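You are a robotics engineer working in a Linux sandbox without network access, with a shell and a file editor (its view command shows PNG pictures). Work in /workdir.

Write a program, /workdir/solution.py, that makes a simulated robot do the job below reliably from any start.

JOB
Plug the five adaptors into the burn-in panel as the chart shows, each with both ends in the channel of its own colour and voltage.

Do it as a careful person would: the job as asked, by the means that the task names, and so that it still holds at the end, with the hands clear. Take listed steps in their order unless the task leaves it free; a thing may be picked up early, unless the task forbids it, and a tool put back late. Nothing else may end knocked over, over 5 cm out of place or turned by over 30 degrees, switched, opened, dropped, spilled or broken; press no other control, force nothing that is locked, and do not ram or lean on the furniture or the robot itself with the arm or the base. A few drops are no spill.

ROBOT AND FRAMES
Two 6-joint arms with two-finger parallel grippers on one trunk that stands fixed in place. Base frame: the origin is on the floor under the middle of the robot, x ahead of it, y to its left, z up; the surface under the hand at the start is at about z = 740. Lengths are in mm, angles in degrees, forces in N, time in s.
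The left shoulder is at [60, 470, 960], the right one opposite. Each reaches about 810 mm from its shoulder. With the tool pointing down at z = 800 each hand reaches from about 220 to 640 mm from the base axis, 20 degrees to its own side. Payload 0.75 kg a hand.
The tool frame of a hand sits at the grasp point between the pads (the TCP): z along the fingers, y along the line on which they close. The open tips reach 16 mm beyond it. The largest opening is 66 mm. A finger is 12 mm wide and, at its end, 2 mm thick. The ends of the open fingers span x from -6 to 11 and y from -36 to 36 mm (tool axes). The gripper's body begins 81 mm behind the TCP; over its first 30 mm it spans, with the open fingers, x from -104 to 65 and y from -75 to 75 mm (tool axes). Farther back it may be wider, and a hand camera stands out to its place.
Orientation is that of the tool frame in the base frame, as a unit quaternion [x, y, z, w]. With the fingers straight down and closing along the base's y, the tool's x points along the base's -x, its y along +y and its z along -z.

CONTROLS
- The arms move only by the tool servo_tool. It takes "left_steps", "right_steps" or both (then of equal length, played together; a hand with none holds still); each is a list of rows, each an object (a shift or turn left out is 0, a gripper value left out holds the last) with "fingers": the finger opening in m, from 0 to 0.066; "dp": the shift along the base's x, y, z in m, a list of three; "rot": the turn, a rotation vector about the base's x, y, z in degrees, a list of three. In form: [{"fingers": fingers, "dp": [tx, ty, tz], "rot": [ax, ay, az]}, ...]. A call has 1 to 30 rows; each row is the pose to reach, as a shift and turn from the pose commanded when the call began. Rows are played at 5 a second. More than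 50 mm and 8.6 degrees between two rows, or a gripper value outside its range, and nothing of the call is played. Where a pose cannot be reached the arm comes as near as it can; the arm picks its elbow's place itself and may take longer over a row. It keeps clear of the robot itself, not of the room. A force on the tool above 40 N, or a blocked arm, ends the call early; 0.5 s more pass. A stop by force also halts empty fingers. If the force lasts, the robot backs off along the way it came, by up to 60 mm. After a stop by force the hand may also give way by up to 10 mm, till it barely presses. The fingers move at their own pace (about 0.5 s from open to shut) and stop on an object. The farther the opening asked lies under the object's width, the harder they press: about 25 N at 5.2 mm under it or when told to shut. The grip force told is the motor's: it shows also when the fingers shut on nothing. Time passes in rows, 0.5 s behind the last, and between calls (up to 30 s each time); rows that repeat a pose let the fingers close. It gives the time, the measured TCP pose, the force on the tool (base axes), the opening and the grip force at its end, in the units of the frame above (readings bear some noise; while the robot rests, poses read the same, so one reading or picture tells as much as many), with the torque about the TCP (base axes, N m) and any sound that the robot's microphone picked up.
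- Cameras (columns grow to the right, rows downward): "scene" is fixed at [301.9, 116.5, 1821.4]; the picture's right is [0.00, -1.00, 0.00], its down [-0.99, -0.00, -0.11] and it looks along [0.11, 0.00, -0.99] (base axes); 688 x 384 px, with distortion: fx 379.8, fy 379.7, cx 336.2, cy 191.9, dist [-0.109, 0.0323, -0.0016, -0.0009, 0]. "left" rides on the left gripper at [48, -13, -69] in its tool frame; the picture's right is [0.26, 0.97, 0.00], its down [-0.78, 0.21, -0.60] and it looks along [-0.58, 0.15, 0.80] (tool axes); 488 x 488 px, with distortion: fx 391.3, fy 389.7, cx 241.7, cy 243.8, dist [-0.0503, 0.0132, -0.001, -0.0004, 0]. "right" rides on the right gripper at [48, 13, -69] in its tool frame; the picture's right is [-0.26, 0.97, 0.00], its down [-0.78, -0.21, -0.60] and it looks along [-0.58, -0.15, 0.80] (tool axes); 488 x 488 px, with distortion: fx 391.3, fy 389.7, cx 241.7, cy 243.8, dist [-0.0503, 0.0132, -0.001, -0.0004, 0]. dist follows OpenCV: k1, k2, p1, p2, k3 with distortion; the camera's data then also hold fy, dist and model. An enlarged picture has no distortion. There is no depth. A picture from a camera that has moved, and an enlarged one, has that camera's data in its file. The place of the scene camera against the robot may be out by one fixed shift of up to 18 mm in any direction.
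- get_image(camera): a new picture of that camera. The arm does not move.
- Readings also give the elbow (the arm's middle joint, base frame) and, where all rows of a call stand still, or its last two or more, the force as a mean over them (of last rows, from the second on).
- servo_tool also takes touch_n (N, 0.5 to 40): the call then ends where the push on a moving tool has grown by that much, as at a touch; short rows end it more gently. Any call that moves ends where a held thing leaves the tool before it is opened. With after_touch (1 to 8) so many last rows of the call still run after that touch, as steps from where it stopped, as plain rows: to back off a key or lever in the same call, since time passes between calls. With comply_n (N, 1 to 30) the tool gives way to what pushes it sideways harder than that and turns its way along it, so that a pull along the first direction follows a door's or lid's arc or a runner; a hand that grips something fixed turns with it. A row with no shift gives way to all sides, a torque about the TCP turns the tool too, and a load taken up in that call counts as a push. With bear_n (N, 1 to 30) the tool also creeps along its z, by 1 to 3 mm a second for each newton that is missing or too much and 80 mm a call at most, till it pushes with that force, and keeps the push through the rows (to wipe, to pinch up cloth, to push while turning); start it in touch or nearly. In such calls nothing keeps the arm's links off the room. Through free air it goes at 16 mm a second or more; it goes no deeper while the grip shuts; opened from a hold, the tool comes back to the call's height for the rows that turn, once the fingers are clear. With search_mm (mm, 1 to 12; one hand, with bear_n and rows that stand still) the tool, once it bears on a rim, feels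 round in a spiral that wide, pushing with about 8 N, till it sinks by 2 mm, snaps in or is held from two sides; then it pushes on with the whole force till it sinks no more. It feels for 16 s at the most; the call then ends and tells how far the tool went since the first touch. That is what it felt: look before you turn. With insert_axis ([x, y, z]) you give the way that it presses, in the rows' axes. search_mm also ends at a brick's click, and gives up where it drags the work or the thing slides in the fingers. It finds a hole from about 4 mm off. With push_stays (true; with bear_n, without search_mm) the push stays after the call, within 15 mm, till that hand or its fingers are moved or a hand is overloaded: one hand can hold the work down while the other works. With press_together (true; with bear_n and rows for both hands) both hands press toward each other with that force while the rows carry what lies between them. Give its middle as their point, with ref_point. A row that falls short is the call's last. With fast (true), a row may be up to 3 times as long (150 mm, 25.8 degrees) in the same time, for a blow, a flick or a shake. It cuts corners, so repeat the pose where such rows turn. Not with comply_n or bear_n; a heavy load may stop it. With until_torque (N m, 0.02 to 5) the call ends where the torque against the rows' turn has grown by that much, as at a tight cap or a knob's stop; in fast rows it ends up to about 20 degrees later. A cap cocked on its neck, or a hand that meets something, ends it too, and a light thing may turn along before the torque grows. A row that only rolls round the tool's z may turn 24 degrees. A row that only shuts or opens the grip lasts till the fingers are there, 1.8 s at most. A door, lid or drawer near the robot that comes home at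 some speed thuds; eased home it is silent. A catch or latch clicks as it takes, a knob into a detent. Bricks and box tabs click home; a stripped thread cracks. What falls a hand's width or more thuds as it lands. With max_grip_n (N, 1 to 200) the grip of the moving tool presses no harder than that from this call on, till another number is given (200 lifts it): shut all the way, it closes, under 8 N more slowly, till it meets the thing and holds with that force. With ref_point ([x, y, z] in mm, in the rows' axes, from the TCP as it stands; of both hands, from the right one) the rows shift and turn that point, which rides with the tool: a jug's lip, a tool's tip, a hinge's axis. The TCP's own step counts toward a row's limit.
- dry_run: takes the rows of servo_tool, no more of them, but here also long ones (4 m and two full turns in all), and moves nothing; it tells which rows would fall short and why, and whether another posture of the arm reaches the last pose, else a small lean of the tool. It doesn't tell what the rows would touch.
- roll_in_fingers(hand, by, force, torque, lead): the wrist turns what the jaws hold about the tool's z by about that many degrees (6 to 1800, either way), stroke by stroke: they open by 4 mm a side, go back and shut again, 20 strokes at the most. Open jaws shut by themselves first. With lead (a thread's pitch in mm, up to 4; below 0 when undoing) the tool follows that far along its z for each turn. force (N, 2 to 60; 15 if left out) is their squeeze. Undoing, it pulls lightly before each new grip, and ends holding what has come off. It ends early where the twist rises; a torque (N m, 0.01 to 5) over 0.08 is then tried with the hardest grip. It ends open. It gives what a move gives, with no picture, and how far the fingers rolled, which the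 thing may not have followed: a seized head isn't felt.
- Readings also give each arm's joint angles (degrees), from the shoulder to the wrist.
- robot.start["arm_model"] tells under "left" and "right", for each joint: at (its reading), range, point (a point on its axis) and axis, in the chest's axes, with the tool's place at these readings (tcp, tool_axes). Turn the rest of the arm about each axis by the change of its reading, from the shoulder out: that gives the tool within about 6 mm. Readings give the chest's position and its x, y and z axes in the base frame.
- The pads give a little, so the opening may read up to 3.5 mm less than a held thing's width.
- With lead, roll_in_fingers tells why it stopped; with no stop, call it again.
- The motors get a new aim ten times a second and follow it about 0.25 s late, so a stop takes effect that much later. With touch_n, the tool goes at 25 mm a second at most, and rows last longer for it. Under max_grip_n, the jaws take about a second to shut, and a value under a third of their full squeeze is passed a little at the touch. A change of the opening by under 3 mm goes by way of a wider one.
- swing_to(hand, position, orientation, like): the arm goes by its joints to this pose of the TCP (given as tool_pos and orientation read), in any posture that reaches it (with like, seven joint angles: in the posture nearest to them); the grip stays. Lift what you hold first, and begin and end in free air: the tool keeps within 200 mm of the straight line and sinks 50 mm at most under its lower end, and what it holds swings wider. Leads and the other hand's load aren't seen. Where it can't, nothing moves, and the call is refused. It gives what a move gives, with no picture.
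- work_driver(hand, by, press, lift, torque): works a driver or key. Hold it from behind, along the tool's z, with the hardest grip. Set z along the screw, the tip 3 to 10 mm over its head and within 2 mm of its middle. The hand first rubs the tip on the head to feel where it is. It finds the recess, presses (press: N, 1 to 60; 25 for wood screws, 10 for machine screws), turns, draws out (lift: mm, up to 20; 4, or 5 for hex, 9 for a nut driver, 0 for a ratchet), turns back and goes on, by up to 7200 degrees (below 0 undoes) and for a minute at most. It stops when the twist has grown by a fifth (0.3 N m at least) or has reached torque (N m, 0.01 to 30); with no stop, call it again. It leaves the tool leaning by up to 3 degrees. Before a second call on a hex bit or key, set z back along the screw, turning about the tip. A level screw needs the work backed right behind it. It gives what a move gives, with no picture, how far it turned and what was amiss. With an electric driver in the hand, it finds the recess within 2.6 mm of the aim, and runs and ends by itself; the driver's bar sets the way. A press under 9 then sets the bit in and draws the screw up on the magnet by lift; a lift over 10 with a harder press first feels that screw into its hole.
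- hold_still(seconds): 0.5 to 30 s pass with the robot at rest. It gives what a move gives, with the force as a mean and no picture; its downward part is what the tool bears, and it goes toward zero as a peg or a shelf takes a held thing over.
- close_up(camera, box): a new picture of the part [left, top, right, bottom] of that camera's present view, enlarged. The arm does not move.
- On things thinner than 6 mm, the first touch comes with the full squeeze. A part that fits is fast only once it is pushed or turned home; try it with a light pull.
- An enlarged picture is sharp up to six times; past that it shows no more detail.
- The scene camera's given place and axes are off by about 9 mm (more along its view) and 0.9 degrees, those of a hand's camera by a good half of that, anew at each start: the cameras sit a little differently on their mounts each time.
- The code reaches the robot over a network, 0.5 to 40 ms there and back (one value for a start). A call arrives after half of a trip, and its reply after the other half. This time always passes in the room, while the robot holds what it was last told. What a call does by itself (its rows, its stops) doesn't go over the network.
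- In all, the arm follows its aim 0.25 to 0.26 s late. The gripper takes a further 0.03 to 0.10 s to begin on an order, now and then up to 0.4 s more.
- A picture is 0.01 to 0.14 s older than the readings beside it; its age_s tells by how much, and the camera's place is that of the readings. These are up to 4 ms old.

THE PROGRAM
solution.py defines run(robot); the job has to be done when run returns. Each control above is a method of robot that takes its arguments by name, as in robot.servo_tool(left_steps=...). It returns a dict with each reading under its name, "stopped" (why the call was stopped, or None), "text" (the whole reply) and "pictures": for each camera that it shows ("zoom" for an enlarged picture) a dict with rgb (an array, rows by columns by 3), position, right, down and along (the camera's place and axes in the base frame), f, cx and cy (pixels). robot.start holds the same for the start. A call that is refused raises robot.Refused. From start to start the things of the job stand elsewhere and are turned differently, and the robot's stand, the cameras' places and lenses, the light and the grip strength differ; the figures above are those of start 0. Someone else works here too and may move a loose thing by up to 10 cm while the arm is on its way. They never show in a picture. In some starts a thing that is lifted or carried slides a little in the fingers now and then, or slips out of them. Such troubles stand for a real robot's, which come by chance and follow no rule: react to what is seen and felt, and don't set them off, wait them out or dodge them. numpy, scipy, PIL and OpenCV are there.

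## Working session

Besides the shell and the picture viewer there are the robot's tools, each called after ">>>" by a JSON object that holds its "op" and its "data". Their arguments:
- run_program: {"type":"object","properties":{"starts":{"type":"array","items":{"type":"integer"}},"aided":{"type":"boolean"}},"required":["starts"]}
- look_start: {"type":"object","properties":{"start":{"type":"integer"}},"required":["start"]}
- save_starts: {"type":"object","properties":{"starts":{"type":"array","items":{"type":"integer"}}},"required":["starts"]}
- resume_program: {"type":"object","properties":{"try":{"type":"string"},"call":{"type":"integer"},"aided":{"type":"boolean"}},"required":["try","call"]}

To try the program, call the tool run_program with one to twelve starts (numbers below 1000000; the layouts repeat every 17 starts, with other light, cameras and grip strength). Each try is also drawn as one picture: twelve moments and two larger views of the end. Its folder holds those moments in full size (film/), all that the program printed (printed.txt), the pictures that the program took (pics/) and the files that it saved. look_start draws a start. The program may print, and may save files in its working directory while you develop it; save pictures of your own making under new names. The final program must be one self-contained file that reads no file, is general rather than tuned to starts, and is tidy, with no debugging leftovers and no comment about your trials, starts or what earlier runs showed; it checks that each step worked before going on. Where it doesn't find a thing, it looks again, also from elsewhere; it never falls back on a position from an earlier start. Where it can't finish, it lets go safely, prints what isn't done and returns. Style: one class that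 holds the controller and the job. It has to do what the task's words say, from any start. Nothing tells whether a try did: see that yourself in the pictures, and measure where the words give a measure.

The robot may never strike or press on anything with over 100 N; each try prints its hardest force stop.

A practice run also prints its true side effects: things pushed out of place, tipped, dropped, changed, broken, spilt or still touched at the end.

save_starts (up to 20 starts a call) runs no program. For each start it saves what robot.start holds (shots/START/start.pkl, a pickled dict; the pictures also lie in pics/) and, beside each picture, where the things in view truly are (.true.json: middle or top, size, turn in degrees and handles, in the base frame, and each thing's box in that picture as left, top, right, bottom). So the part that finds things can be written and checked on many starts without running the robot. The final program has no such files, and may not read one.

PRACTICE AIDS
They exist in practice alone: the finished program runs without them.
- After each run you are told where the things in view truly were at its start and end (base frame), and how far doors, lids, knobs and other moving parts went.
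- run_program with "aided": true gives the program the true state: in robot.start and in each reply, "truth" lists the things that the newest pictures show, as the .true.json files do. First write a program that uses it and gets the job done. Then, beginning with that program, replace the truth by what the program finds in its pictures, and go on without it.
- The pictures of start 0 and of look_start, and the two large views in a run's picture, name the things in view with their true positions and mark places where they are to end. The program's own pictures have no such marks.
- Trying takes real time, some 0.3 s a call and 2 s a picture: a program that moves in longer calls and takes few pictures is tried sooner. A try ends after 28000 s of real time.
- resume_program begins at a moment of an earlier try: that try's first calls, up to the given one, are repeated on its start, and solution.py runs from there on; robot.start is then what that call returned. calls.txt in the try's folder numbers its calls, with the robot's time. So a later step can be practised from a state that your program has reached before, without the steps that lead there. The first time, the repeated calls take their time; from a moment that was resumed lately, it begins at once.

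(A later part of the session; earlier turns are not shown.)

>>> {"op": "run_program", "data": {"starts": [9,10,11,12,13,14,15,16,1,4,7,8]}}

```text
start 9: the program ran to its end; ended at 1225 s after 1186 calls; force stops 5, the hardest at 54 N; side effects: none; picture: runs/014_start9/film.png
truly, at the start (base frame, mm): adaptor lead middle [320.0, 254.0, 744.0]; mains adaptor middle [451.0, 283.0, 752.0], turned -89.0 degrees; barrel plug middle [456.0, 231.0, 746.0], turned -90.0 degrees; adaptor lead middle [339.0, 391.0, 743.0]; mains adaptor middle [473.0, 390.0, 752.0], turned -102.0 degrees; barrel plug middle [466.0, 338.0, 746.0], turned -102.0 degrees; adaptor lead middle [331.0, 68.0, 743.0]; mains adaptor middle [463.0, 38.0, 752.0], turned -115.0 degrees; barrel plug middle [444.0, -11.0, 746.0], turned -115.0 degrees; adaptor lead middle [286.0, -176.0, 743.0]; mains adaptor middle [390.0, -91.0, 752.0], turned -62.0 degrees; barrel plug middle [418.0, -135.0, 746.0], turned -62.0 degrees; adaptor lead middle [367.0, 204.0, 744.0]; mains adaptor middle [494.0, 162.0, 752.0], turned -118.0 degrees; barrel plug middle [473.0, 114.0, 746.0], turned -120.0 degrees
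truly, at the end (base frame, mm): adaptor lead middle [414.0, 248.0, 758.0]; mains adaptor middle [527.0, 408.0, 795.0], turned -89.0 degrees; barrel plug middle [428.0, 39.0, 747.0], turned -165.0 degrees; adaptor lead middle [402.0, 244.0, 761.0]; mains adaptor middle [527.0, 284.0, 795.0], turned -89.0 degrees; barrel plug middle [531.0, 224.0, 795.0], turned -90.0 degrees; adaptor lead middle [408.0, 142.0, 758.0]; mains adaptor middle [526.0, 159.0, 795.0], turned -89.0 degrees; barrel plug middle [531.0, 100.0, 795.0], turned -90.0 degrees; adaptor lead middle [399.0, 4.0, 766.0]; mains adaptor middle [527.0, 36.0, 795.0], turned -90.0 degrees; barrel plug middle [531.0, -24.0, 795.0], turned -90.0 degrees; adaptor lead middle [459.0, 36.0, 759.0]; mains adaptor middle [527.0, -88.0, 795.0], turned -91.0 degrees; barrel plug middle [444.0, -32.0, 746.0], turned -115.0 degrees; bus bar middle [358.0, -375.0, 755.0], turned -90.0 degrees
blue load: the plug is not where it was
white load: the plug was not found
white load: the plug was not found
white load: the plug was not found
black mains: the plug does not lie square between the fingers
black mains: stopped in row 10 (left hand): the force on the tool passed its limit at 40 N (the readings are from after the stop); the commanded pose is now the measured one
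left hand: stopped in row 5 (left hand): the force on the tool passed its limit at 54 N (the readings are from after the stop); the commanded pose is now the measured one
left hand: stopped in row 4 (left hand): the force on the tool passed its limit at 52 N (the readings are from after the stop); the commanded pose is now the measured one
left hand: stopped in row 5 (left hand): the force on the tool passed its limit at 47 N (the readings are from after the stop); the commanded pose is now the measured one
black mains: stopped in row 3 (left hand): the force on the tool passed its limit at 40 N (the readings are from after the stop); the commanded pose is now the measured one
yellow mains: the plug did not go in
yellow mains: the plug did not go in
red load: the fingers shut to 0.0 mm, not on the plug
red mains: the plug does not go home
red load: the plug was not found
red load: the plug was not found
red load: the plug was not found
Not plugged in: white load, red load

start 10: the program ran to its end; ended at 488 s after 473 calls; force stops 0; side effects: none; picture: runs/014_start10/film.png
truly, at the start (base frame, mm): adaptor lead middle [347.0, 198.0, 743.0]; mains adaptor middle [453.0, 268.0, 752.0], turned -55.0 degrees; barrel plug middle [485.0, 228.0, 746.0], turned -55.0 degrees; adaptor lead middle [325.0, 383.0, 743.0]; mains adaptor middle [444.0, 446.0, 752.0], turned -74.0 degrees; barrel plug middle [462.0, 397.0, 746.0], turned -74.0 degrees; adaptor lead middle [307.0, -37.0, 743.0]; mains adaptor middle [424.0, 30.0, 752.0], turned -72.0 degrees; barrel plug middle [444.0, -19.0, 746.0], turned -72.0 degrees; adaptor lead middle [346.0, -211.0, 743.0]; mains adaptor middle [455.0, -150.0, 752.0], turned -58.0 degrees; barrel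 plug middle [486.0, -192.0, 746.0], turned -58.0 degrees; adaptor lead middle [302.0, 115.0, 743.0]; mains adaptor middle [429.0, 161.0, 752.0], turned -81.0 degrees; barrel plug middle [440.0, 110.0, 746.0], turned -81.0 degrees
truly, at the end (base frame, mm): adaptor lead middle [403.0, 401.0, 767.0]; mains adaptor middle [527.0, 408.0, 795.0], turned -90.0 degrees; barrel plug middle [531.0, 348.0, 795.0], turned -90.0 degrees; adaptor lead middle [399.0, 254.0, 767.0]; mains adaptor middle [527.0, 284.0, 795.0], turned -90.0 degrees; barrel plug middle [531.0, 224.0, 795.0], turned -90.0 degrees; adaptor lead middle [399.0, 133.0, 767.0]; mains adaptor middle [527.0, 160.0, 795.0], turned -90.0 degrees; barrel plug middle [531.0, 99.0, 795.0], turned -88.0 degrees; adaptor lead middle [403.0, 30.0, 766.0]; mains adaptor middle [527.0, 36.0, 795.0], turned -90.0 degrees; barrel plug middle [531.0, -24.0, 795.0], turned -91.0 degrees; adaptor lead middle [399.0, -125.0, 766.0]; mains adaptor middle [527.0, -88.0, 795.0], turned -90.0 degrees; barrel plug middle [531.0, -148.0, 795.0], turned -91.0 degrees; bus bar middle [358.0, -375.0, 755.0], turned -90.0 degrees
All five adaptors are plugged in.

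start 11: the program ran to its end; ended at 514 s after 491 calls; force stops 0; side effects: none; picture: runs/014_start11/film.png
truly, at the start (base frame, mm): adaptor lead middle [292.0, 213.0, 744.0]; mains adaptor middle [421.0, 248.0, 752.0], turned -84.0 degrees; barrel plug middle [430.0, 197.0, 746.0], turned -88.0 degrees; adaptor lead middle [276.0, 379.0, 743.0]; mains adaptor middle [406.0, 414.0, 752.0], turned -86.0 degrees; barrel plug middle [413.0, 363.0, 746.0], turned -86.0 degrees; adaptor lead middle [316.0, 52.0, 743.0]; mains adaptor middle [440.0, -2.0, 752.0], turned -125.0 degrees; barrel plug middle [414.0, -46.0, 746.0], turned -125.0 degrees; adaptor lead middle [344.0, -99.0, 743.0]; mains adaptor middle [478.0, -111.0, 752.0], turned -106.0 degrees; barrel plug middle [467.0, -162.0, 746.0], turned -107.0 degrees; adaptor lead middle [330.0, 176.0, 743.0]; mains adaptor middle [460.0, 138.0, 752.0], turned -118.0 degrees; barrel plug middle [439.0, 91.0, 746.0], turned -118.0 degrees; bus bar middle [358.0, -375.0, 755.0], turned -90.0 degrees
truly, at the end (base frame, mm): adaptor lead middle [399.0, 381.0, 767.0]; mains adaptor middle [527.0, 408.0, 795.0], turned -90.0 degrees; barrel plug middle [531.0, 348.0, 795.0], turned -90.0 degrees; adaptor lead middle [399.0, 248.0, 766.0]; mains adaptor middle [527.0, 284.0, 795.0], turned -90.0 degrees; barrel plug middle [531.0, 224.0, 795.0], turned -90.0 degrees; adaptor lead middle [399.0, 136.0, 767.0]; mains adaptor middle [527.0, 160.0, 795.0], turned -89.0 degrees; barrel plug middle [531.0, 100.0, 795.0], turned -89.0 degrees; adaptor lead middle [399.0, 9.0, 767.0]; mains adaptor middle [527.0, 36.0, 795.0], turned -89.0 degrees; barrel plug middle [531.0, -24.0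, 795.0], turned -90.0 degrees; adaptor lead middle [400.0, -122.0, 765.0]; mains adaptor middle [527.0, -88.0, 795.0], turned -91.0 degrees; barrel plug middle [531.0, -148.0, 795.0], turned -91.0 degrees; bus bar middle [358.0, -375.0, 755.0], turned -90.0 degrees
red load: the plug has moved
All five adaptors are plugged in.

start 12: the program ran to its end; ended at 524 s after 514 calls; force stops 0; side effects: none; picture: runs/014_start12/film.png
truly, at the start (base frame, mm): adaptor lead middle [310.0, 210.0, 743.0]; mains adaptor middle [441.0, 245.0, 752.0], turned -87.0 degrees; barrel plug middle [448.0, 194.0, 746.0], turned -87.0 degrees; adaptor lead middle [320.0, 359.0, 743.0]; mains adaptor middle [450.0, 393.0, 752.0], turned -87.0 degrees; barrel plug middle [457.0, 342.0, 746.0], turned -87.0 degrees; adaptor lead middle [287.0, -36.0, 743.0]; mains adaptor middle [409.0, 23.0, 752.0], turned -76.0 degrees; barrel plug middle [425.0, -26.0, 746.0], turned -76.0 degrees; adaptor lead middle [346.0, -142.0, 743.0]; mains adaptor middle [474.0, -100.0, 752.0], turned -83.0 degrees; barrel plug middle [483.0, -151.0, 746.0], turned -83.0 degrees; adaptor lead middle [315.0, 91.0, 743.0]; mains adaptor middle [442.0, 137.0, 752.0], turned -82.0 degrees; barrel plug middle [453.0, 86.0, 746.0], turned -82.0 degrees
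truly, at the end (base frame, mm): adaptor lead middle [399.0, 382.0, 768.0]; mains adaptor middle [527.0, 408.0, 795.0], turned -90.0 degrees; barrel plug middle [531.0, 348.0, 795.0], turned -90.0 degrees; adaptor lead middle [400.0, 264.0, 767.0]; mains adaptor middle [527.0, 284.0, 795.0], turned -90.0 degrees; barrel plug middle [531.0, 224.0, 795.0], turned -90.0 degrees; adaptor lead middle [399.0, 134.0, 767.0]; mains adaptor middle [527.0, 160.0, 795.0], turned -89.0 degrees; barrel plug middle [531.0, 100.0, 795.0], turned -89.0 degrees; adaptor lead middle [399.0, 9.0, 767.0]; mains adaptor middle [527.0, 36.0, 795.0], turned -89.0 degrees; barrel plug middle [531.0, -24.0, 795.0], turned -90.0 degrees; adaptor lead middle [399.0, -121.0, 767.0]; mains adaptor middle [527.0, -88.0, 795.0], turned -91.0 degrees; barrel plug middle [531.0, -148.0, 795.0], turned -90.0 degrees; bus bar middle [358.0, -375.0, 755.0], turned -90.0 degrees
yellow load: the plug has moved
yellow load: the plug has moved
All five adaptors are plugged in.

start 13: the program ran to its end; ended at 472 s after 485 calls; force stops 0; side effects: none; picture: runs/014_start13/film.png
truly, at the start (base frame, mm): adaptor lead middle [289.0, 189.0, 744.0]; mains adaptor middle [399.0, 264.0, 752.0], turned -62.0 degrees; barrel plug middle [421.0, 226.0, 746.0], turned -64.0 degrees; adaptor lead middle [319.0, 325.0, 743.0]; mains adaptor middle [418.0, 416.0, 752.0], turned -59.0 degrees; barrel plug middle [448.0, 373.0, 746.0], turned -59.0 degrees; adaptor lead middle [301.0, -11.0, 745.0]; mains adaptor middle [444.0, 30.0, 752.0], turned -94.0 degrees; barrel plug middle [413.0, 6.0, 746.0], turned -65.0 degrees; adaptor lead middle [365.0, -213.0, 743.0]; mains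 adaptor middle [461.0, -118.0, 752.0], turned -57.0 degrees; barrel plug middle [492.0, -160.0, 746.0], turned -57.0 degrees; adaptor lead middle [338.0, 169.0, 744.0]; mains adaptor middle [473.0, 170.0, 752.0], turned -101.0 degrees; barrel plug middle [467.0, 118.0, 746.0], turned -101.0 degrees; bus bar middle [358.0, -375.0, 755.0], turned -90.0 degrees
truly, at the end (base frame, mm): adaptor lead middle [399.0, 382.0, 767.0]; mains adaptor middle [527.0, 408.0, 795.0], turned -90.0 degrees; barrel plug middle [531.0, 348.0, 795.0], turned -90.0 degrees; adaptor lead middle [400.0, 264.0, 767.0]; mains adaptor middle [527.0, 284.0, 795.0], turned -90.0 degrees; barrel plug middle [531.0, 224.0, 795.0], turned -90.0 degrees; adaptor lead middle [399.0, 133.0, 767.0]; mains adaptor middle [526.0, 159.0, 795.0], turned -89.0 degrees; barrel plug middle [531.0, 100.0, 795.0], turned -89.0 degrees; adaptor lead middle [399.0, 9.0, 767.0]; mains adaptor middle [527.0, 36.0, 795.0], turned -89.0 degrees; barrel plug middle [531.0, -24.0, 795.0], turned -91.0 degrees; adaptor lead middle [400.0, -131.0, 766.0]; mains adaptor middle [527.0, -88.0, 795.0], turned -90.0 degrees; barrel plug middle [531.0, -148.0, 795.0], turned -91.0 degrees; bus bar middle [358.0, -375.0, 755.0], turned -90.0 degrees
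All five adaptors are plugged in.

start 14: the program ran to its end; ended at 491 s after 500 calls; force stops 0; side effects: none; picture: runs/014_start14/film.png
truly, at the start (base frame, mm): adaptor lead middle [317.0, 301.0, 743.0]; mains adaptor middle [447.0, 267.0, 752.0], turned -116.0 degrees; barrel plug middle [427.0, 219.0, 746.0], turned -116.0 degrees; adaptor lead middle [325.0, 442.0, 743.0]; mains adaptor middle [459.0, 425.0, 752.0], turned -109.0 degrees; barrel plug middle [446.0, 375.0, 746.0], turned -109.0 degrees; adaptor lead middle [275.0, 25.0, 743.0]; mains adaptor middle [408.0, 46.0, 752.0], turned -93.0 degrees; barrel plug middle [410.0, -6.0, 746.0], turned -93.0 degrees; adaptor lead middle [343.0, -111.0, 743.0]; mains adaptor middle [474.0, -78.0, 752.0], turned -87.0 degrees; barrel plug middle [480.0, -130.0, 746.0], turned -87.0 degrees; adaptor lead middle [300.0, 141.0, 743.0]; mains adaptor middle [435.0, 146.0, 752.0], turned -99.0 degrees; barrel plug middle [430.0, 95.0, 746.0], turned -99.0 degrees
truly, at the end (base frame, mm): adaptor lead middle [399.0, 383.0, 767.0]; mains adaptor middle [527.0, 408.0, 795.0], turned -90.0 degrees; barrel plug middle [531.0, 348.0, 795.0], turned -90.0 degrees; adaptor lead middle [399.0, 249.0, 767.0]; mains adaptor middle [527.0, 284.0, 795.0], turned -90.0 degrees; barrel plug middle [531.0, 224.0, 795.0], turned -90.0 degrees; adaptor lead middle [399.0, 134.0, 767.0]; mains adaptor middle [527.0, 159.0, 795.0], turned -89.0 degrees; barrel plug middle [531.0, 100.0, 795.0], turned -89.0 degrees; adaptor lead middle [399.0, 9.0, 767.0]; mains adaptor middle [527.0, 36.0, 795.0], turned -90.0 degrees; barrel plug middle [531.0, -24.0, 795.0], turned -90.0 degrees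; adaptor lead middle [399.0, -127.0, 765.0]; mains adaptor middle [527.0, -88.0, 795.0], turned -91.0 degrees; barrel plug middle [531.0, -148.0, 795.0], turned -90.0 degrees; bus bar middle [358.0, -375.0, 755.0], turned -90.0 degrees
blue load: the fingers shut to 0.1 mm, not on the plug
All five adaptors are plugged in.

start 15: the program ran to its end; ended at 500 s after 485 calls; force stops 0; side effects: none; picture: runs/014_start15/film.png
truly, at the start (base frame, mm): adaptor lead middle [358.0, 270.0, 743.0]; mains adaptor middle [489.0, 303.0, 752.0], turned -87.0 degrees; barrel plug middle [495.0, 251.0, 746.0], turned -88.0 degrees; adaptor lead middle [366.0, 445.0, 743.0]; mains adaptor middle [494.0, 406.0, 752.0], turned -118.0 degrees; barrel plug middle [473.0, 359.0, 746.0], turned -118.0 degrees; adaptor lead middle [345.0, -56.0, 744.0]; mains adaptor middle [434.0, 45.0, 752.0], turned -53.0 degrees; barrel plug middle [468.0, 6.0, 746.0], turned -53.0 degrees; adaptor lead middle [308.0, -110.0, 743.0]; mains adaptor middle [442.0, -110.0, 752.0], turned -100.0 degrees; barrel plug middle [436.0, -162.0, 746.0], turned -100.0 degrees; adaptor lead middle [341.0, 152.0, 743.0]; mains adaptor middle [469.0, 195.0, 752.0], turned -83.0 degrees; barrel plug middle [479.0, 144.0, 746.0], turned -83.0 degrees
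truly, at the end (base frame, mm): adaptor lead middle [399.0, 381.0, 767.0]; mains adaptor middle [527.0, 408.0, 795.0], turned -90.0 degrees; barrel plug middle [531.0, 348.0, 795.0], turned -90.0 degrees; adaptor lead middle [399.0, 255.0, 767.0]; mains adaptor middle [527.0, 284.0, 795.0], turned -90.0 degrees; barrel plug middle [531.0, 224.0, 795.0], turned -90.0 degrees; adaptor lead middle [423.0, 83.0, 762.0]; mains adaptor middle [527.0, 160.0, 795.0], turned -90.0 degrees; barrel plug middle [531.0, 100.0, 795.0], turned -90.0 degrees; adaptor lead middle [426.0, 3.0, 771.0]; mains adaptor middle [527.0, 36.0, 795.0], turned -90.0 degrees; barrel plug middle [531.0, -24.0, 795.0], turned -91.0 degrees; adaptor lead middle [399.0, -112.0, 766.0]; mains adaptor middle [527.0, -88.0, 795.0], turned -90.0 degrees; barrel plug middle [531.0, -148.0, 795.0], turned -91.0 degrees; bus bar middle [358.0, -375.0, 755.0], turned -90.0 degrees
yellow load: the plug has moved
All five adaptors are plugged in.

start 16: the program ran to its end; ended at 512 s after 487 calls; force stops 0; side effects: none; picture: runs/014_start16/film.png
truly, at the start (base frame, mm): adaptor lead middle [296.0, 289.0, 743.0]; mains adaptor middle [430.0, 309.0, 752.0], turned -93.0 degrees; barrel plug middle [430.0, 257.0, 746.0], turned -93.0 degrees; adaptor lead middle [289.0, 396.0, 743.0]; mains adaptor middle [422.0, 412.0, 752.0], turned -95.0 degrees; barrel plug middle [422.0, 360.0, 746.0], turned -95.0 degrees; adaptor lead middle [312.0, 22.0, 744.0]; mains adaptor middle [448.0, 15.0, 752.0], turned -102.0 degrees; barrel plug middle [437.0, -35.0, 746.0], turned -104.0 degrees; adaptor lead middle [343.0, -113.0, 743.0]; mains adaptor middle [473.0, -148.0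, 752.0], turned -117.0 degrees; barrel plug middle [453.0, -196.0, 746.0], turned -117.0 degrees; adaptor lead middle [332.0, 77.0, 743.0]; mains adaptor middle [432.0, 167.0, 752.0], turned -60.0 degrees; barrel plug middle [462.0, 124.0, 746.0], turned -60.0 degrees; earth bar middle [390.0, -375.0, 753.0], turned -90.0 degrees
truly, at the end (base frame, mm): adaptor lead middle [399.0, 381.0, 766.0]; mains adaptor middle [527.0, 408.0, 795.0], turned -90.0 degrees; barrel plug middle [531.0, 348.0, 795.0], turned -89.0 degrees; adaptor lead middle [399.0, 246.0, 767.0]; mains adaptor middle [527.0, 284.0, 795.0], turned -90.0 degrees; barrel plug middle [530.0, 224.0, 795.0], turned -89.0 degrees; adaptor lead middle [399.0, 135.0, 768.0]; mains adaptor middle [527.0, 160.0, 795.0], turned -90.0 degrees; barrel plug middle [531.0, 100.0, 795.0], turned -89.0 degrees; adaptor lead middle [399.0, 11.0, 767.0]; mains adaptor middle [527.0, 36.0, 795.0], turned -89.0 degrees; barrel plug middle [531.0, -24.0, 795.0], turned -90.0 degrees; adaptor lead middle [429.0, -115.0, 763.0]; mains adaptor middle [527.0, -88.0, 795.0], turned -90.0 degrees; barrel plug middle [531.0, -148.0, 795.0], turned -90.0 degrees; bus bar middle [358.0, -375.0, 755.0], turned -90.0 degrees
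All five adaptors are plugged in.

start 1: the program ran to its end; ended at 475 s after 454 calls; force stops 0; side effects: none; picture: runs/014_start1/film.png
truly, at the start (base frame, mm): adaptor lead middle [360.0, 326.0, 743.0]; mains adaptor middle [487.0, 282.0, 752.0], turned -121.0 degrees; barrel plug middle [463.0, 235.0, 746.0], turned -121.0 degrees; adaptor lead middle [335.0, 433.0, 743.0]; mains adaptor middle [470.0, 429.0, 752.0], turned -103.0 degrees; barrel plug middle [462.0, 378.0, 746.0], turned -103.0 degrees; adaptor lead middle [304.0, -24.0, 743.0]; mains adaptor middle [425.0, 35.0, 752.0], turned -75.0 degrees; barrel plug middle [442.0, -14.0, 746.0], turned -76.0 degrees; adaptor lead middle [294.0, -97.0, 744.0]; mains adaptor middle [428.0, -122.0, 752.0], turned -113.0 degrees; barrel plug middle [410.0, -170.0, 746.0], turned -114.0 degrees; adaptor lead middle [342.0, 116.0, 743.0]; mains adaptor middle [471.0, 154.0, 752.0], turned -86.0 degrees; barrel plug middle [479.0, 102.0, 746.0], turned -86.0 degrees
truly, at the end (base frame, mm): adaptor lead middle [399.0, 381.0, 767.0]; mains adaptor middle [527.0, 408.0, 795.0], turned -89.0 degrees; barrel plug middle [531.0, 348.0, 795.0], turned -90.0 degrees; adaptor lead middle [399.0, 262.0, 767.0]; mains adaptor middle [527.0, 284.0, 795.0], turned -90.0 degrees; barrel plug middle [531.0, 224.0, 795.0], turned -90.0 degrees; adaptor lead middle [399.0, 136.0, 767.0]; mains adaptor middle [527.0, 160.0, 795.0], turned -90.0 degrees; barrel plug middle [531.0, 100.0, 795.0], turned -90.0 degrees; adaptor lead middle [399.0, 11.0, 766.0]; mains adaptor middle [527.0, 36.0, 795.0], turned -90.0 degrees; barrel plug middle [531.0, -24.0, 795.0], turned -91.0 degrees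; adaptor lead middle [399.0, -125.0, 766.0]; mains adaptor middle [527.0, -88.0, 795.0], turned -90.0 degrees; barrel plug middle [531.0, -148.0, 795.0], turned -90.0 degrees; bus bar middle [358.0, -375.0, 755.0], turned -90.0 degrees
All five adaptors are plugged in.

start 4: the program ran to its end; ended at 474 s after 476 calls; force stops 0; side effects: none; picture: runs/014_start4/film.png
truly, at the start (base frame, mm): adaptor lead middle [270.0, 238.0, 744.0]; mains adaptor middle [404.0, 255.0, 752.0], turned -96.0 degrees; barrel plug middle [404.0, 203.0, 746.0], turned -94.0 degrees; adaptor lead middle [355.0, 307.0, 743.0]; mains adaptor middle [478.0, 371.0, 752.0], turned -73.0 degrees; barrel plug middle [489.0, 319.0, 746.0], turned -70.0 degrees; adaptor lead middle [312.0, -26.0, 743.0]; mains adaptor middle [431.0, 37.0, 752.0], turned -74.0 degrees; barrel plug middle [449.0, -12.0, 746.0], turned -74.0 degrees; adaptor lead middle [272.0, -113.0, 743.0]; mains adaptor middle [402.0, -78.0, 752.0], turned -87.0 degrees; barrel plug middle [409.0, -129.0, 746.0], turned -87.0 degrees; adaptor lead middle [361.0, 139.0, 743.0]; mains adaptor middle [491.0, 172.0, 752.0], turned -88.0 degrees; barrel plug middle [497.0, 120.0, 746.0], turned -88.0 degrees; bus bar middle [358.0, -375.0, 755.0], turned -90.0 degrees
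truly, at the end (base frame, mm): adaptor lead middle [399.0, 381.0, 767.0]; mains adaptor middle [527.0, 408.0, 795.0], turned -90.0 degrees; barrel plug middle [531.0, 348.0, 795.0], turned -90.0 degrees; adaptor lead middle [399.0, 247.0, 767.0]; mains adaptor middle [527.0, 284.0, 795.0], turned -89.0 degrees; barrel plug middle [531.0, 224.0, 795.0], turned -89.0 degrees; adaptor lead middle [399.0, 132.0, 767.0]; mains adaptor middle [527.0, 160.0, 795.0], turned -89.0 degrees; barrel plug middle [531.0, 100.0, 795.0], turned -89.0 degrees; adaptor lead middle [399.0, 8.0, 767.0]; mains adaptor middle [527.0, 35.0, 795.0], turned -89.0 degrees; barrel plug middle [531.0, -24.0, 795.0], turned -91.0 degrees; adaptor lead middle [400.0, -133.0, 766.0]; mains adaptor middle [527.0, -88.0, 795.0], turned -91.0 degrees; barrel plug middle [531.0, -148.0, 795.0], turned -90.0 degrees; bus bar middle [358.0, -375.0, 755.0], turned -90.0 degrees
All five adaptors are plugged in.

start 7: the program ran to its end; ended at 1065 s after 955 calls; force stops 1, the hardest at 40 N; side effects: none; picture: runs/014_start7/film.png
truly, at the start (base frame, mm): adaptor lead middle [302.0, 184.0, 743.0]; mains adaptor middle [411.0, 257.0, 752.0], turned -66.0 degrees; barrel plug middle [441.0, 214.0, 746.0], turned -71.0 degrees; adaptor lead middle [307.0, 356.0, 743.0]; mains adaptor middle [441.0, 370.0, 752.0], turned -96.0 degrees; barrel plug middle [439.0, 318.0, 746.0], turned -96.0 degrees; adaptor lead middle [312.0, 64.0, 743.0]; mains adaptor middle [441.0, 21.0, 752.0], turned -119.0 degrees; barrel plug middle [418.0, -25.0, 746.0], turned -120.0 degrees; adaptor lead middle [320.0, -77.0, 743.0]; mains adaptor middle [449.0, -115.0, 752.0], turned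 -118.0 degrees; barrel plug middle [428.0, -163.0, 746.0], turned -118.0 degrees; adaptor lead middle [336.0, 97.0, 744.0]; mains adaptor middle [457.0, 157.0, 752.0], turned -76.0 degrees; barrel plug middle [474.0, 108.0, 746.0], turned -76.0 degrees; bus bar middle [358.0, -375.0, 755.0], turned -90.0 degrees
truly, at the end (base frame, mm): adaptor lead middle [399.0, 382.0, 767.0]; mains adaptor middle [527.0, 408.0, 795.0], turned -90.0 degrees; barrel plug middle [531.0, 348.0, 795.0], turned -90.0 degrees; adaptor lead middle [399.0, 249.0, 766.0]; mains adaptor middle [527.0, 284.0, 795.0], turned -90.0 degrees; barrel plug middle [531.0, 224.0, 795.0], turned -89.0 degrees; adaptor lead middle [412.0, 53.0, 777.0]; mains adaptor middle [443.0, 28.0, 752.0], turned -99.0 degrees; barrel plug middle [531.0, 100.0, 795.0], turned -92.0 degrees; adaptor lead middle [398.0, -4.0, 771.0]; mains adaptor middle [527.0, 35.0, 795.0], turned -89.0 degrees; barrel plug middle [531.0, -24.0, 795.0], turned -91.0 degrees; adaptor lead middle [447.0, -39.0, 784.0]; mains adaptor middle [527.0, -88.0, 795.0], turned -89.0 degrees; barrel plug middle [530.0, -148.0, 795.0], turned -92.0 degrees; bus bar middle [358.0, -375.0, 755.0], turned -90.0 degrees
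red mains: the plug has moved
blue load: stopped in row 1 (left hand): the force on the tool passed its limit at 40 N (the readings are from after the stop); the commanded pose is now the measured one
black mains: the plug is not where it was
black mains: the plug is not where it was
black mains: the plug is not where it was
black mains: the plug is not where it was
black mains: the plug is not where it was
black mains: the plug is not where it was
black mains: the plug is not where it was
black mains: the plug is not where it was
black mains: the plug is not where it was
black mains: the plug is not where it was
black mains: the plug has moved
black mains: the plug is not where it was
black mains: the plug is not where it was
black mains: the plug has moved
black load: stopped in row 2 (right hand): the arm was blocked; the commanded pose is now the measured one
right hand: stopped in row 3 (right hand): the arm was blocked; the commanded pose is now the measured one
black load: the plug has moved
black load: the plug did not go in
Not plugged in: black mains

start 8: the program ran to its end; ended at 583 s after 614 calls; force stops 0; side effects: none; picture: runs/014_start8/film.png
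truly, at the start (base frame, mm): adaptor lead middle [328.0, 219.0, 744.0]; mains adaptor middle [447.0, 282.0, 752.0], turned -73.0 degrees; barrel plug middle [465.0, 233.0, 746.0], turned -74.0 degrees; adaptor lead middle [323.0, 344.0, 743.0]; mains adaptor middle [443.0, 404.0, 752.0], turned -75.0 degrees; barrel plug middle [460.0, 355.0, 746.0], turned -75.0 degrees; adaptor lead middle [299.0, -47.0, 743.0]; mains adaptor middle [424.0, 1.0, 752.0], turned -81.0 degrees; barrel plug middle [437.0, -50.0, 746.0], turned -81.0 degrees; adaptor lead middle [327.0, -190.0, 743.0]; mains adaptor middle [440.0, -116.0, 752.0], turned -69.0 degrees; barrel plug middle [462.0, -163.0, 746.0], turned -69.0 degrees; adaptor lead middle [350.0, 186.0, 744.0]; mains adaptor middle [488.0, 176.0, 752.0], turned -107.0 degrees; barrel plug middle [470.0, 127.0, 746.0], turned -97.0 degrees; bus bar middle [358.0, -375.0, 755.0], turned -90.0 degrees
truly, at the end (base frame, mm): adaptor lead middle [455.0, 219.0, 768.0]; mains adaptor middle [527.0, 408.0, 795.0], turned -90.0 degrees; barrel plug middle [484.0, 128.0, 746.0], turned -6.0 degrees; adaptor lead middle [495.0, 377.0, 797.0]; mains adaptor middle [527.0, 284.0, 794.0], turned -90.0 degrees; barrel plug middle [502.0, 267.0, 747.0], turned -176.0 degrees; adaptor lead middle [400.0, 141.0, 767.0]; mains adaptor middle [527.0, 160.0, 795.0], turned -89.0 degrees; barrel plug middle [531.0, 100.0, 795.0], turned -90.0 degrees; adaptor lead middle [398.0, 9.0, 769.0]; mains adaptor middle [527.0, 36.0, 795.0], turned -89.0 degrees; barrel plug middle [530.0, -24.0, 796.0], turned -90.0 degrees; adaptor lead middle [464.0, -32.0, 774.0]; mains adaptor middle [527.0, -88.0, 794.0], turned -91.0 degrees; barrel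 plug middle [530.0, -147.0, 795.0], turned -93.0 degrees; bus bar middle [358.0, -375.0, 755.0], turned -90.0 degrees
red load: the plug has moved
blue load: no hand can move the plug from where it lies
blue load: no hand can move the plug from where it lies
blue load: no hand can move the plug from where it lies
blue load: no hand can move the plug from where it lies
blue load: no hand can move the plug from where it lies
white mains: the plug does not lie square between the fingers
white load: no hand can move the plug from where it lies
white load: no hand can move the plug from where it lies
white load: no hand can move the plug from where it lies
white load: no hand can move the plug from where it lies
white load: no hand can move the plug from where it lies
white load: no hand can move the plug from where it lies
white load: no hand can move the plug from where it lies
white load: no hand can move the plug from where it lies
white load: no hand can move the plug from where it lies
white load: no hand can move the plug from where it lies
white load: no hand can move the plug from where it lies
white load: no hand can move the plug from where it lies
white load: no hand can move the plug from where it lies
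white load: no hand can move the plug from where it lies
blue load: the fingers shut to 0.1 mm, not on the plug
blue load: no hand can move the plug from where it lies
blue load: no hand can move the plug from where it lies
blue load: no hand can move the plug from where it lies
blue load: no hand can move the plug from where it lies
blue load: no hand can move the plug from where it lies
blue load: no hand can move the plug from where it lies
blue load: no hand can move the plug from where it lies
blue load: no hand can move the plug from where it lies
Not plugged in: white load, blue load
```

```bash
cd /workdir/dev; cp core.py core_v3.py; cp job.py job_v3.py; cat tr.sh; cat ls.py; grep -v "^ *[0-9]* *\(look\|\. \|measure_hold\|find_way\)" ../runs/014_start9/trace.txt | cut -c1-190 | head -150
```

```text
#!/bin/bash
# tr.sh RUN t0 t1
awk -v a=$2 -v b=$3 '$1>=a && $1<=b' /workdir/runs/$1/trace.txt | grep -v 'places' | sed 's/fit x \[[^]]*\]//; s/; the commanded pose.*//; s/(the readings are from after the stop)//' | cut -c1-${4:-150}
import sys,pickle,cv2,numpy as np,glob
d=sorted(glob.glob('/workdir/runs/'+sys.argv[1]+'*'))[-1]; size=int(sys.argv[2]); cols=int(sys.argv[3]); tags=sys.argv[4:]
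L=pickle.load(open(d+'/log.pkl','rb')); ims=[]
for i,e in enumerate(L):
    if tags and e['tag'] not in tags and str(i) not in tags: continue
    im=cv2.resize(cv2.rotate(cv2.imdecode(e['pic']['rgb'],1)[:,:,::-1],cv2.ROTATE_180),(size,size),interpolation=cv2.INTER_AREA if size<488 else cv2.INTER_CUBIC)
    cv2.putText(im,f"{i} {e['hand'][0]} {e['tag']}",(3,14),0,.5,(255,0,255),1); ims.append(im)
while len(ims)%cols: ims.append(ims[0]*0)
cv2.imwrite('/workdir/v/a.png',np.vstack([np.hstack(ims[i:i+cols]) for i in range(0,len(ims),cols)]))
    0  calibrate left
    0  calibrate right
    0  survey 230
    4   MISS right [-200. -420.  190.] [-1.4 -0.9  7.3] [ 0.6  0.6 -0.5] [30.8, -1.0, 0.0, 111.5, 1.5, 70.5, 28.6]
    6  places blum(-53 257 12 y-12) blul(-65 206 6 y-11)
    6  survey 80
    8  places blum(-53 257 12 y-12) blul(-65 206 6 y-11) whim(-75 154 12 y1) whil(-69 101 7 y-0) redm(-34 26 12 y-28)
    8  survey -70
   11   MISS left [-195.  -70.  170.] [-0.9  1.6 -7. ] [ 0.5 -0.1 -0.2] [55.7, 28.2, 0.0, 76.1, -1.0, 72.1, 57.3]
   11  places blum(-53 257 12 y-12) blul(-65 206 6 y-11) whim(-75 154 12 y1) whil(-69 101 7 y-0) redm(-34 26 12 y-29) blam(-65 -96 13 y-24 p0 r7) redl(-59 -21 6 y-30)
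   11  survey -180
   15   MISS left [-200.  270.  190.] [ 1.8 -1.   6.9] [-0.6 -0.1  0.9] [11.1, -7.8, 0.0, 119.0, 4.0, 71.1, 11.8]
   16  places blum(-53 257 12 y-12) blul(-65 206 6 y-11) whim(-75 154 12 y1) whil(-69 101 7 y-0) redm(-34 26 12 y-29) blam(-65 -96 13 y-24 p0 r7) redl(-59 -21 6 y-30) blal(-87 -145 6 y-25) y
   16  survey -310
   18  places blum(-53 257 12 y-12) blul(-65 206 6 y-11) whim(-75 154 12 y1) whil(-69 101 7 y-0) redm(-34 26 12 y-29) blam(-65 -96 13 y-24 p0 r7) redl(-59 -21 6 y-30) blal(-87 -145 6 y-25) y
   18  clear_lane red
   18   survey -308.0
   20   places blum(-53 257 12 y-12) blul(-65 206 6 y-11) whim(-75 154 12 y1) whil(-69 101 7 y-0) redm(-34 26 12 y-29) blam(-65 -96 13 y-24 p0 r7) redl(-59 -21 6 y-30) blal(-87 -145 6 y-25) 
   20   free_spot -> (-96 -390 6 y0)
   20   pick_up right yellow load 15
   23    found fit x [-0.1  0.  -2.1  0.  -4.3 -0.1] n 49 share 0.89 shown 1.00 (-114 -260 6 y28) score 2.68 [0.84, 0.89, 1.0, 1.0, 0.0]
   26    grip 11.7 [-14.4   0.   -4.4]
   26   lay_down right (-96 -390 6 y0)
   34    found fit x [ 0.5 -0.3 -0.6 -0.  -3.8 -1.4] n 54 share 0.92 shown 1.00 (-95 -391 5 y-1) score 2.67 [0.81, 0.92, 1.0, 1.0, 0.0]
   34   free_spot -> (-89 -322 12 y0)
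   34   pick_up right yellow mains 21
   36    found fit x [-0.4 -0.2 -1.9 -0.   0.   0.2] n 91 share 0.94 shown 1.00 (-138 -214 12 y28) score 2.78 [0.9, 0.94, 1.0, 1.0, 0.0]
   40    grip 30.7 [-22.4   0.   -5.2]
   40   lay_down right (-89 -322 12 y0)
   48    found fit x [-0.5 -0.1 -0.2 -0.  -0.   0.1] n 92 share 0.95 shown 1.00 (-89 -323 12 y-0) score 2.80 [0.9, 0.95, 1.0, 1.0, 0.09]
   48  plug_in red load
   48   survey -127.9
   53    MISS left [-195.  -127.9  170. ] [-0.3 -2.9 -8.3] [ 0.8  0.2 -0.6] [59.0, 40.8, 0.0, 54.3, -0.4, 82.5, 59.4]
   53   places blum(-53 257 12 y-12) blul(-65 206 6 y-11) whim(-75 154 12 y1) whil(-69 101 7 y-0) redm(-34 26 12 y-29) blam(-65 -97 12 y-22) redl(-59 -21 6 y-30) blal(-87 -145 6 y-24) yell(-
   53   free_spot -> (-176 -135 6 y-30)
   53   pick_up left red load 24
   56    found fit x [-0.9  0.6  0.3  0.  -0.5 -0. ] n 44 share 0.88 shown 1.00 (-59 -20 6 y-30) score 2.60 [0.79, 0.88, 1.0, 0.96, 0.0]
   59    grip 11.3 [-13.6   0.   -3.1]
   59   lay_down left (-176 -135 6 y-30)
   68    found fit x [-0.5  1.1 -6.5  0.   0.6 -0.1] n 46 share 0.85 shown 1.00 (-177 -137 6 y-57) score 2.59 [0.79, 0.85, 1.0, 1.0, 0.0]
   68  plug_in red load
   68   pick_up right red load 12
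   71    MISS left [-200.  270.  190.] [ 1.3 -2.8  8.7] [-0.6 -0.7  0.8] [12.1, -8.5, 0.0, 119.7, 2.2, 69.1, 15.2]
   74    MISS right [-198.8 -103.3   67.9] [ -0.9  -8.3 -15. ] [-2.5  0.5  0.3] [63.6, 61.9, 0.0, 36.7, -10.7, 89.9, 118.6]
   74    found fit x [ 0.2  0.1  4.9  0.  -1.3  0.1] n 60 share 0.90 shown 1.00 (-178 -138 7 y-55) score 2.65 [0.81, 0.9, 1.0, 1.0, 0.0]
   78    grip 11.3 [-15.3   0.   -1.8]
   78   insert right
   91     HEARD snap
   99   confirm right red load
  100    measure_gap -> -0.1 fit x [ 0.1 -0.  -0.2 -2.5  1.1 -0.2] n 50 share 0.93 shown 1.00 (0 -278 54 y-0)
  100  plug_in red mains
  100   survey -130.0
  102   places blum(-53 257 12 y-12) blul(-65 206 6 y-11) whim(-75 154 12 y1) whil(-69 101 7 y-0) redm(-34 26 12 y-29) blam(-65 -97 12 y-25) blal(-87 -145 6 y-26) yell(-95 -391 5 y-1) yelm(-
  102   free_spot -> (-152 -168 12 y-30)
  102   pick_up left red mains 24
  105    MISS right [-200. -420.  190.] [ 0.9 -1.6  7.3] [ 0.6  0.  -1.2] [30.8, -0.9, 0.0, 111.5, 1.2, 69.9, 29.7]
  108    MISS left [-87.3  54.7  65.3] [-7.6  5.2 -8.9] [ 0.8  1.7 -0. ] [36.1, 25.1, 0.0, 108.0, -3.0, 26.1, 12.9]
  108    found fit x [ 0.3  0.8  2.3 -0.   0.   0.2] n 72 share 0.94 shown 0.91 (-34 26 12 y-28) score 2.55 [0.76, 0.94, 0.91, 1.0, 0.5]
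  113    grip 31.2 [-20.9   0.   -2.8]
  113   lay_down left (-152 -168 12 y-30)
  117    MISS left [-169.9 -158.    31.2] [ 1.   3.8 -5.6] [ 1.1 -0.7 -0.3] [61.5, 45.1, 0.0, 77.9, -19.1, 37.7, 46.7]
  121    found fit x [-0.6  0.   0.1 -0.   0.   0.2] n 85 share 0.93 shown 1.00 (-150 -167 12 y-30) score 2.74 [0.85, 0.93, 1.0, 1.0, 0.0]
  121  plug_in red mains
  121   pick_up right red mains 24
  125    MISS left [-200.  270.  190.] [ 3.8 -4.3 10.1] [-0.4 -0.6  1. ] [12.1, -8.2, 0.0, 119.0, 2.5, 69.5, 15.1]
  127    MISS right [-203.  -137.2   65.5] [ 2.5 -4.  -5.5] [-1.8 -0.6  0.3] [67.7, 48.8, 0.0, 63.3, -25.2, 73.9, 103.5]
  127    found fit x [-0.1  0.7  0.4  0.  -0.   0.3] n 94 share 0.94 shown 1.00 (-151 -168 12 y-30) score 2.75 [0.86, 0.94, 1.0, 1.0, 0.0]
  132    grip 31.1 [-20.2   0.   -3.9]
  132   insert right
  176     HEARD snap
  188   confirm right red mains
  188    measure_gap -> -0.7 fit x [ 0.7  0.  -0.3 -0.1 -1.   0.1] n 76 share 0.79 shown 1.00 (1 -218 55 y0)
  188  clear_lane blue
  188   survey 64.0
  190    MISS right [-200. -420.  190.] [2.2 2.6 8.1] [ 0.7 -0.4 -0.9] [31.6, -0.5, 0.0, 111.1, 0.3, 69.5, 30.9]
  192   places blum(-53 257 12 y-12) blul(-65 206 6 y-11) whim(-76 158 12 y20) whil(-69 101 7 y-0) blam(-65 -97 12 y-25) blal(-87 -145 6 y-26) yell(-95 -391 5 y-1) yelm(-89 -323 12 y-0)
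  192   free_spot -> (-96 -6 6 y0)
  192   pick_up left white load 21
  194    found None
  195    found None
  197    found None
  197    TROUBLE the plug is not where it was
  197  recover 
  197  survey 80 -195
  199  places blum(-53 257 12 y-12) blul(-65 206 6 y-11) whim(-76 158 12 y20) blam(-65 -97 12 y-25) blal(-87 -145 6 y-26) yell(-95 -391 5 y-1) yelm(-89 -323 12 y-0)
  199  survey 230 -195
  201  places blum(-53 257 12 y-12) blul(-65 206 6 y-12) whim(-76 158 12 y20) blam(-65 -97 12 y-25) blal(-87 -145 6 y-26) yell(-95 -391 5 y-1) yelm(-89 -323 12 y-0)
  201  survey -70 -195
  204   MISS left [-195.  -70.  170.] [-2.5  2.  -8.3] [ 0.9  0.1 -0.6] [56.1, 28.2, 0.0, 76.6, -1.6, 71.2, 57.4]
  204  places blum(-53 257 12 y-12) blul(-65 206 6 y-12) whim(-76 158 12 y20) blam(-65 -96 13 y-24 p0 r8) blal(-87 -144 7 y-24) yell(-95 -391 5 y-1) yelm(-89 -323 12 y-0)
  204  survey -180 -195
  207   MISS left [-200.  270.  190.] [ 0.1 -1.7  6.7] [-0.6 -0.2  0.7] [11.4, -8.0, 0.0, 119.3, 3.9, 71.0, 11.9]
  209  places blum(-53 257 12 y-12) blul(-65 206 6 y-12) whim(-76 158 12 y20) blam(-65 -96 13 y-24 p0 r8) blal(-87 -145 6 y-25) yell(-95 -391 5 y-1) yelm(-89 -323 12 y-0)
  209  survey -310 -195
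  211  places blum(-53 257 12 y-12) blul(-65 206 6 y-12) whim(-76 158 12 y20) blam(-65 -96 13 y-24 p0 r8) blal(-87 -145 6 y-25) yell(-96 -389 7 y-1) yelm(-88 -324 12 y0)
  211  survey 160 -140
  214  places blum(-54 257 12 y-12) blul(-65 206 7 y-12) whim(-76 158 12 y20) blam(-65 -96 13 y-24 p0 r8) blal(-87 -145 6 y-25) yell(-96 -389 7 y-1) yelm(-88 -324 12 y0)
  214  survey 10 -140
  216  places blum(-54 257 12 y-12) blul(-65 206 7 y-12) whim(-76 158 12 y20) blam(-65 -97 12 y-24) blal(-87 -145 6 y-25) yell(-96 -389 7 y-1) yelm(-88 -324 12 y0)
  216  survey -110 -140
  218  places blum(-54 257 12 y-12) blul(-65 206 7 y-12) whim(-76 158 12 y20) blam(-66 -97 14 y-24 p1 r12) blal(-87 -144 7 y-24) yell(-96 -389 7 y-1) yelm(-88 -324 12 y0)
  218  survey 320 -140
  222   MISS left [-140.  320.  170.] [2.4 0.4 9.1] [-1.2  0.3  0.7] [0.5, 0.3, 0.0, 113.3, 4.3, 64.8, -0.3]
  222  places blum(-54 257 12 y-12) blul(-65 206 7 y-12) whim(-76 158 12 y20) blam(-66 -97 14 y-24 p1 r12) blal(-87 -144 7 y-24) yell(-96 -389 7 y-1) yelm(-88 -324 12 y0)
  222  survey -240 -140
  225  places blum(-54 257 12 y-12) blul(-65 206 7 y-12) whim(-76 158 12 y20) blam(-66 -97 14 y-24 p1 r12) blal(-87 -145 7 y-25) yell(-96 -389 6 y0) yelm(-88 -324 12 y0)
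  225  survey -380 -140
  227  places blum(-54 257 12 y-12) blul(-65 206 7 y-12) whim(-76 158 12 y20) blam(-66 -97 14 y-24 p1 r12) blal(-87 -145 7 y-25) yell(-96 -388 5 y-1) yelm(-88 -322 11 y-0)
  227  survey 110 -265
  230  places blum(-54 257 12 y-12) blul(-64 206 7 y-11) whim(-76 158 12 y20) blam(-66 -97 14 y-24 p1 r12) blal(-87 -145 7 y-25) yell(-96 -388 5 y-1) yelm(-88 -322 11 y-0)
  230  survey -50 -265
  232  places blum(-54 257 12 y-12) blul(-64 206 7 y-11) whim(-76 158 12 y20) blam(-65 -97 12 y-24) blal(-87 -145 7 y-25) yell(-96 -388 5 y-1) yelm(-88 -322 11 y-0)
  232  survey 270 -265
  236  places blum(-53 257 12 y-12) blul(-65 206 6 y-12) whim(-76 158 12 y20) blam(-65 -97 12 y-24) blal(-87 -145 7 y-25) yell(-96 -388 5 y-1) yelm(-88 -322 11 y-0)
  236  survey -190 -265
  239  places blum(-53 257 12 y-12) blul(-65 206 6 y-12) whim(-76 158 12 y20) blam(-65 -97 12 y-24) blal(-87 -145 6 y-25) yell(-96 -388 5 y-1) yelm(-88 -324 12 y0)
  239  survey -340 -265
  241   MISS right [-265. -340.  170.] [2.6 0.5 5.5] [ 0.1 -0.3 -0.3] [51.5, -0.7, 0.0, 115.8, -3.8, 62.1, 51.9]
  241  places blum(-53 257 12 y-12) blul(-65 206 6 y-12) whim(-76 158 12 y20) blam(-65 -97 12 y-24) blal(-87 -145 6 y-25) yell(-96 -389 7 y-1) yelm(-88 -324 12 y0)
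  241  recover 
  241  survey 80 -195
  245  places blum(-53 257 12 y-12) blul(-65 206 6 y-12) whim(-76 158 12 y20) blam(-65 -97 12 y-24) blal(-87 -145 6 y-25) yell(-96 -389 7 y-1) yelm(-88 -324 12 y0)
  245  survey 230 -195
  247  places blum(-54 257 12 y-12) blul(-65 206 6 y-12) whim(-76 158 12 y20) blam(-65 -97 12 y-24) blal(-87 -145 6 y-25) yell(-96 -389 7 y-1) yelm(-88 -324 12 y0)
  247  survey -70 -195
  250   MISS left [-195.  -70.  170.] [-1.9  0.8 -7.1] [ 0.9  0.2 -0.7] [56.1, 28.3, 0.0, 76.2, -1.7, 71.4, 57.6]
  250  places blum(-54 257 12 y-12) blul(-65 206 6 y-12) whim(-76 158 12 y20) blam(-65 -96 13 y-24 p1 r8) blal(-87 -144 7 y-25) yell(-96 -389 7 y-1) yelm(-88 -324 12 y0)
  250  survey -180 -195
  255   MISS right [-195. -180.  170.] [-3.7 -3.2 -6.3] [-0.4  0.2  0.9] [57.1, 30.4, 0.0, 72.7, -3.6, 75.2, 55.4]
  255  places blum(-54 257 12 y-12) blul(-65 206 6 y-12) whim(-76 158 12 y20) blam(-65 -96 13 y-24 p1 r8) blal(-87 -145 6 y-25) yell(-96 -389 7 y-1) yelm(-88 -324 12 y0)
  255  survey -310 -195
  256  places blum(-54 257 12 y-12) blul(-65 206 6 y-12) whim(-76 158 12 y20) blam(-65 -96 13 y-24 p1 r8) blal(-87 -145 6 y-25) yell(-96 -389 7 y-0) yelm(-88 -324 12 y-0)
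  256  survey 160 -140
  260  places blum(-54 257 12 y-12) blul(-65 206 7 y-12) whim(-76 158 12 y20) blam(-65 -96 13 y-24 p1 r8) blal(-87 -145 6 y-25) yell(-96 -389 7 y-0) yelm(-88 -324 12 y-0)
  260  survey 10 -140
  262  places blum(-54 257 12 y-12) blul(-65 206 7 y-12) whim(-76 158 12 y20) blam(-65 -97 12 y-25) blal(-87 -145 6 y-25) yell(-96 -389 7 y-0) yelm(-88 -324 12 y-0)
  262  survey -110 -140
  264   MISS left [-140. -110.  170.] [-2.3 -0.1 -6.9] [ 0.6 -0.2 -0.2] [53.3, 43.5, 0.0, 49.2, -0.5, 83.9, 54.3]
  264  places blum(-54 257 12 y-12) blul(-65 206 7 y-12) whim(-76 158 12 y20) blam(-65 -97 15 y-25 p-1 r14) blal(-87 -145 7 y-24) yell(-96 -389 7 y-0) yelm(-88 -324 12 y-0)
  264  survey 320 -140
  267   MISS left [-140.  320.  170.] [ 2.6 -0.5  8.6] [-1.4  0.3  0.7] [0.6, 0.4, 0.0, 113.3, 4.6, 64.6, -0.4]
  267  places blum(-54 257 12 y-12) blul(-65 206 6 y-12) whim(-76 158 12 y20) blam(-65 -97 15 y-25 p-1 r14) blal(-87 -145 7 y-24) yell(-96 -389 7 y-0) yelm(-88 -324 12 y-0)
  267  survey -240 -140
  271   MISS right [-140. -240.  170.] [-0.3  4.  -6.4] [-0.4 -0.2  0.8] [48.0, 28.8, 0.0, 75.3, -3.4, 73.3, 46.3]
  271  places blum(-54 257 12 y-12) blul(-65 206 6 y-12) whim(-76 158 12 y20) blam(-65 -97 15 y-25 p-1 r14) blal(-87 -145 7 y-25) yell(-96 -389 7 y-0) yelm(-88 -324 12 y0)
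  271  survey -380 -140
  273  places blum(-54 257 12 y-12) blul(-65 206 6 y-12) whim(-76 158 12 y20) blam(-65 -97 15 y-25 p-1 r14) blal(-87 -145 7 y-25) yell(-97 -388 5 y-1) yelm(-89 -323 10 y0)
  273  survey 110 -265
  276  places blum(-54 257 12 y-12) blul(-65 206 7 y-11) whim(-75 158 12 y20) blam(-65 -97 15 y-25 p-1 r14) blal(-87 -145 7 y-25) yell(-97 -388 5 y-1) yelm(-89 -323 10 y0)
  276  survey -50 -265
```

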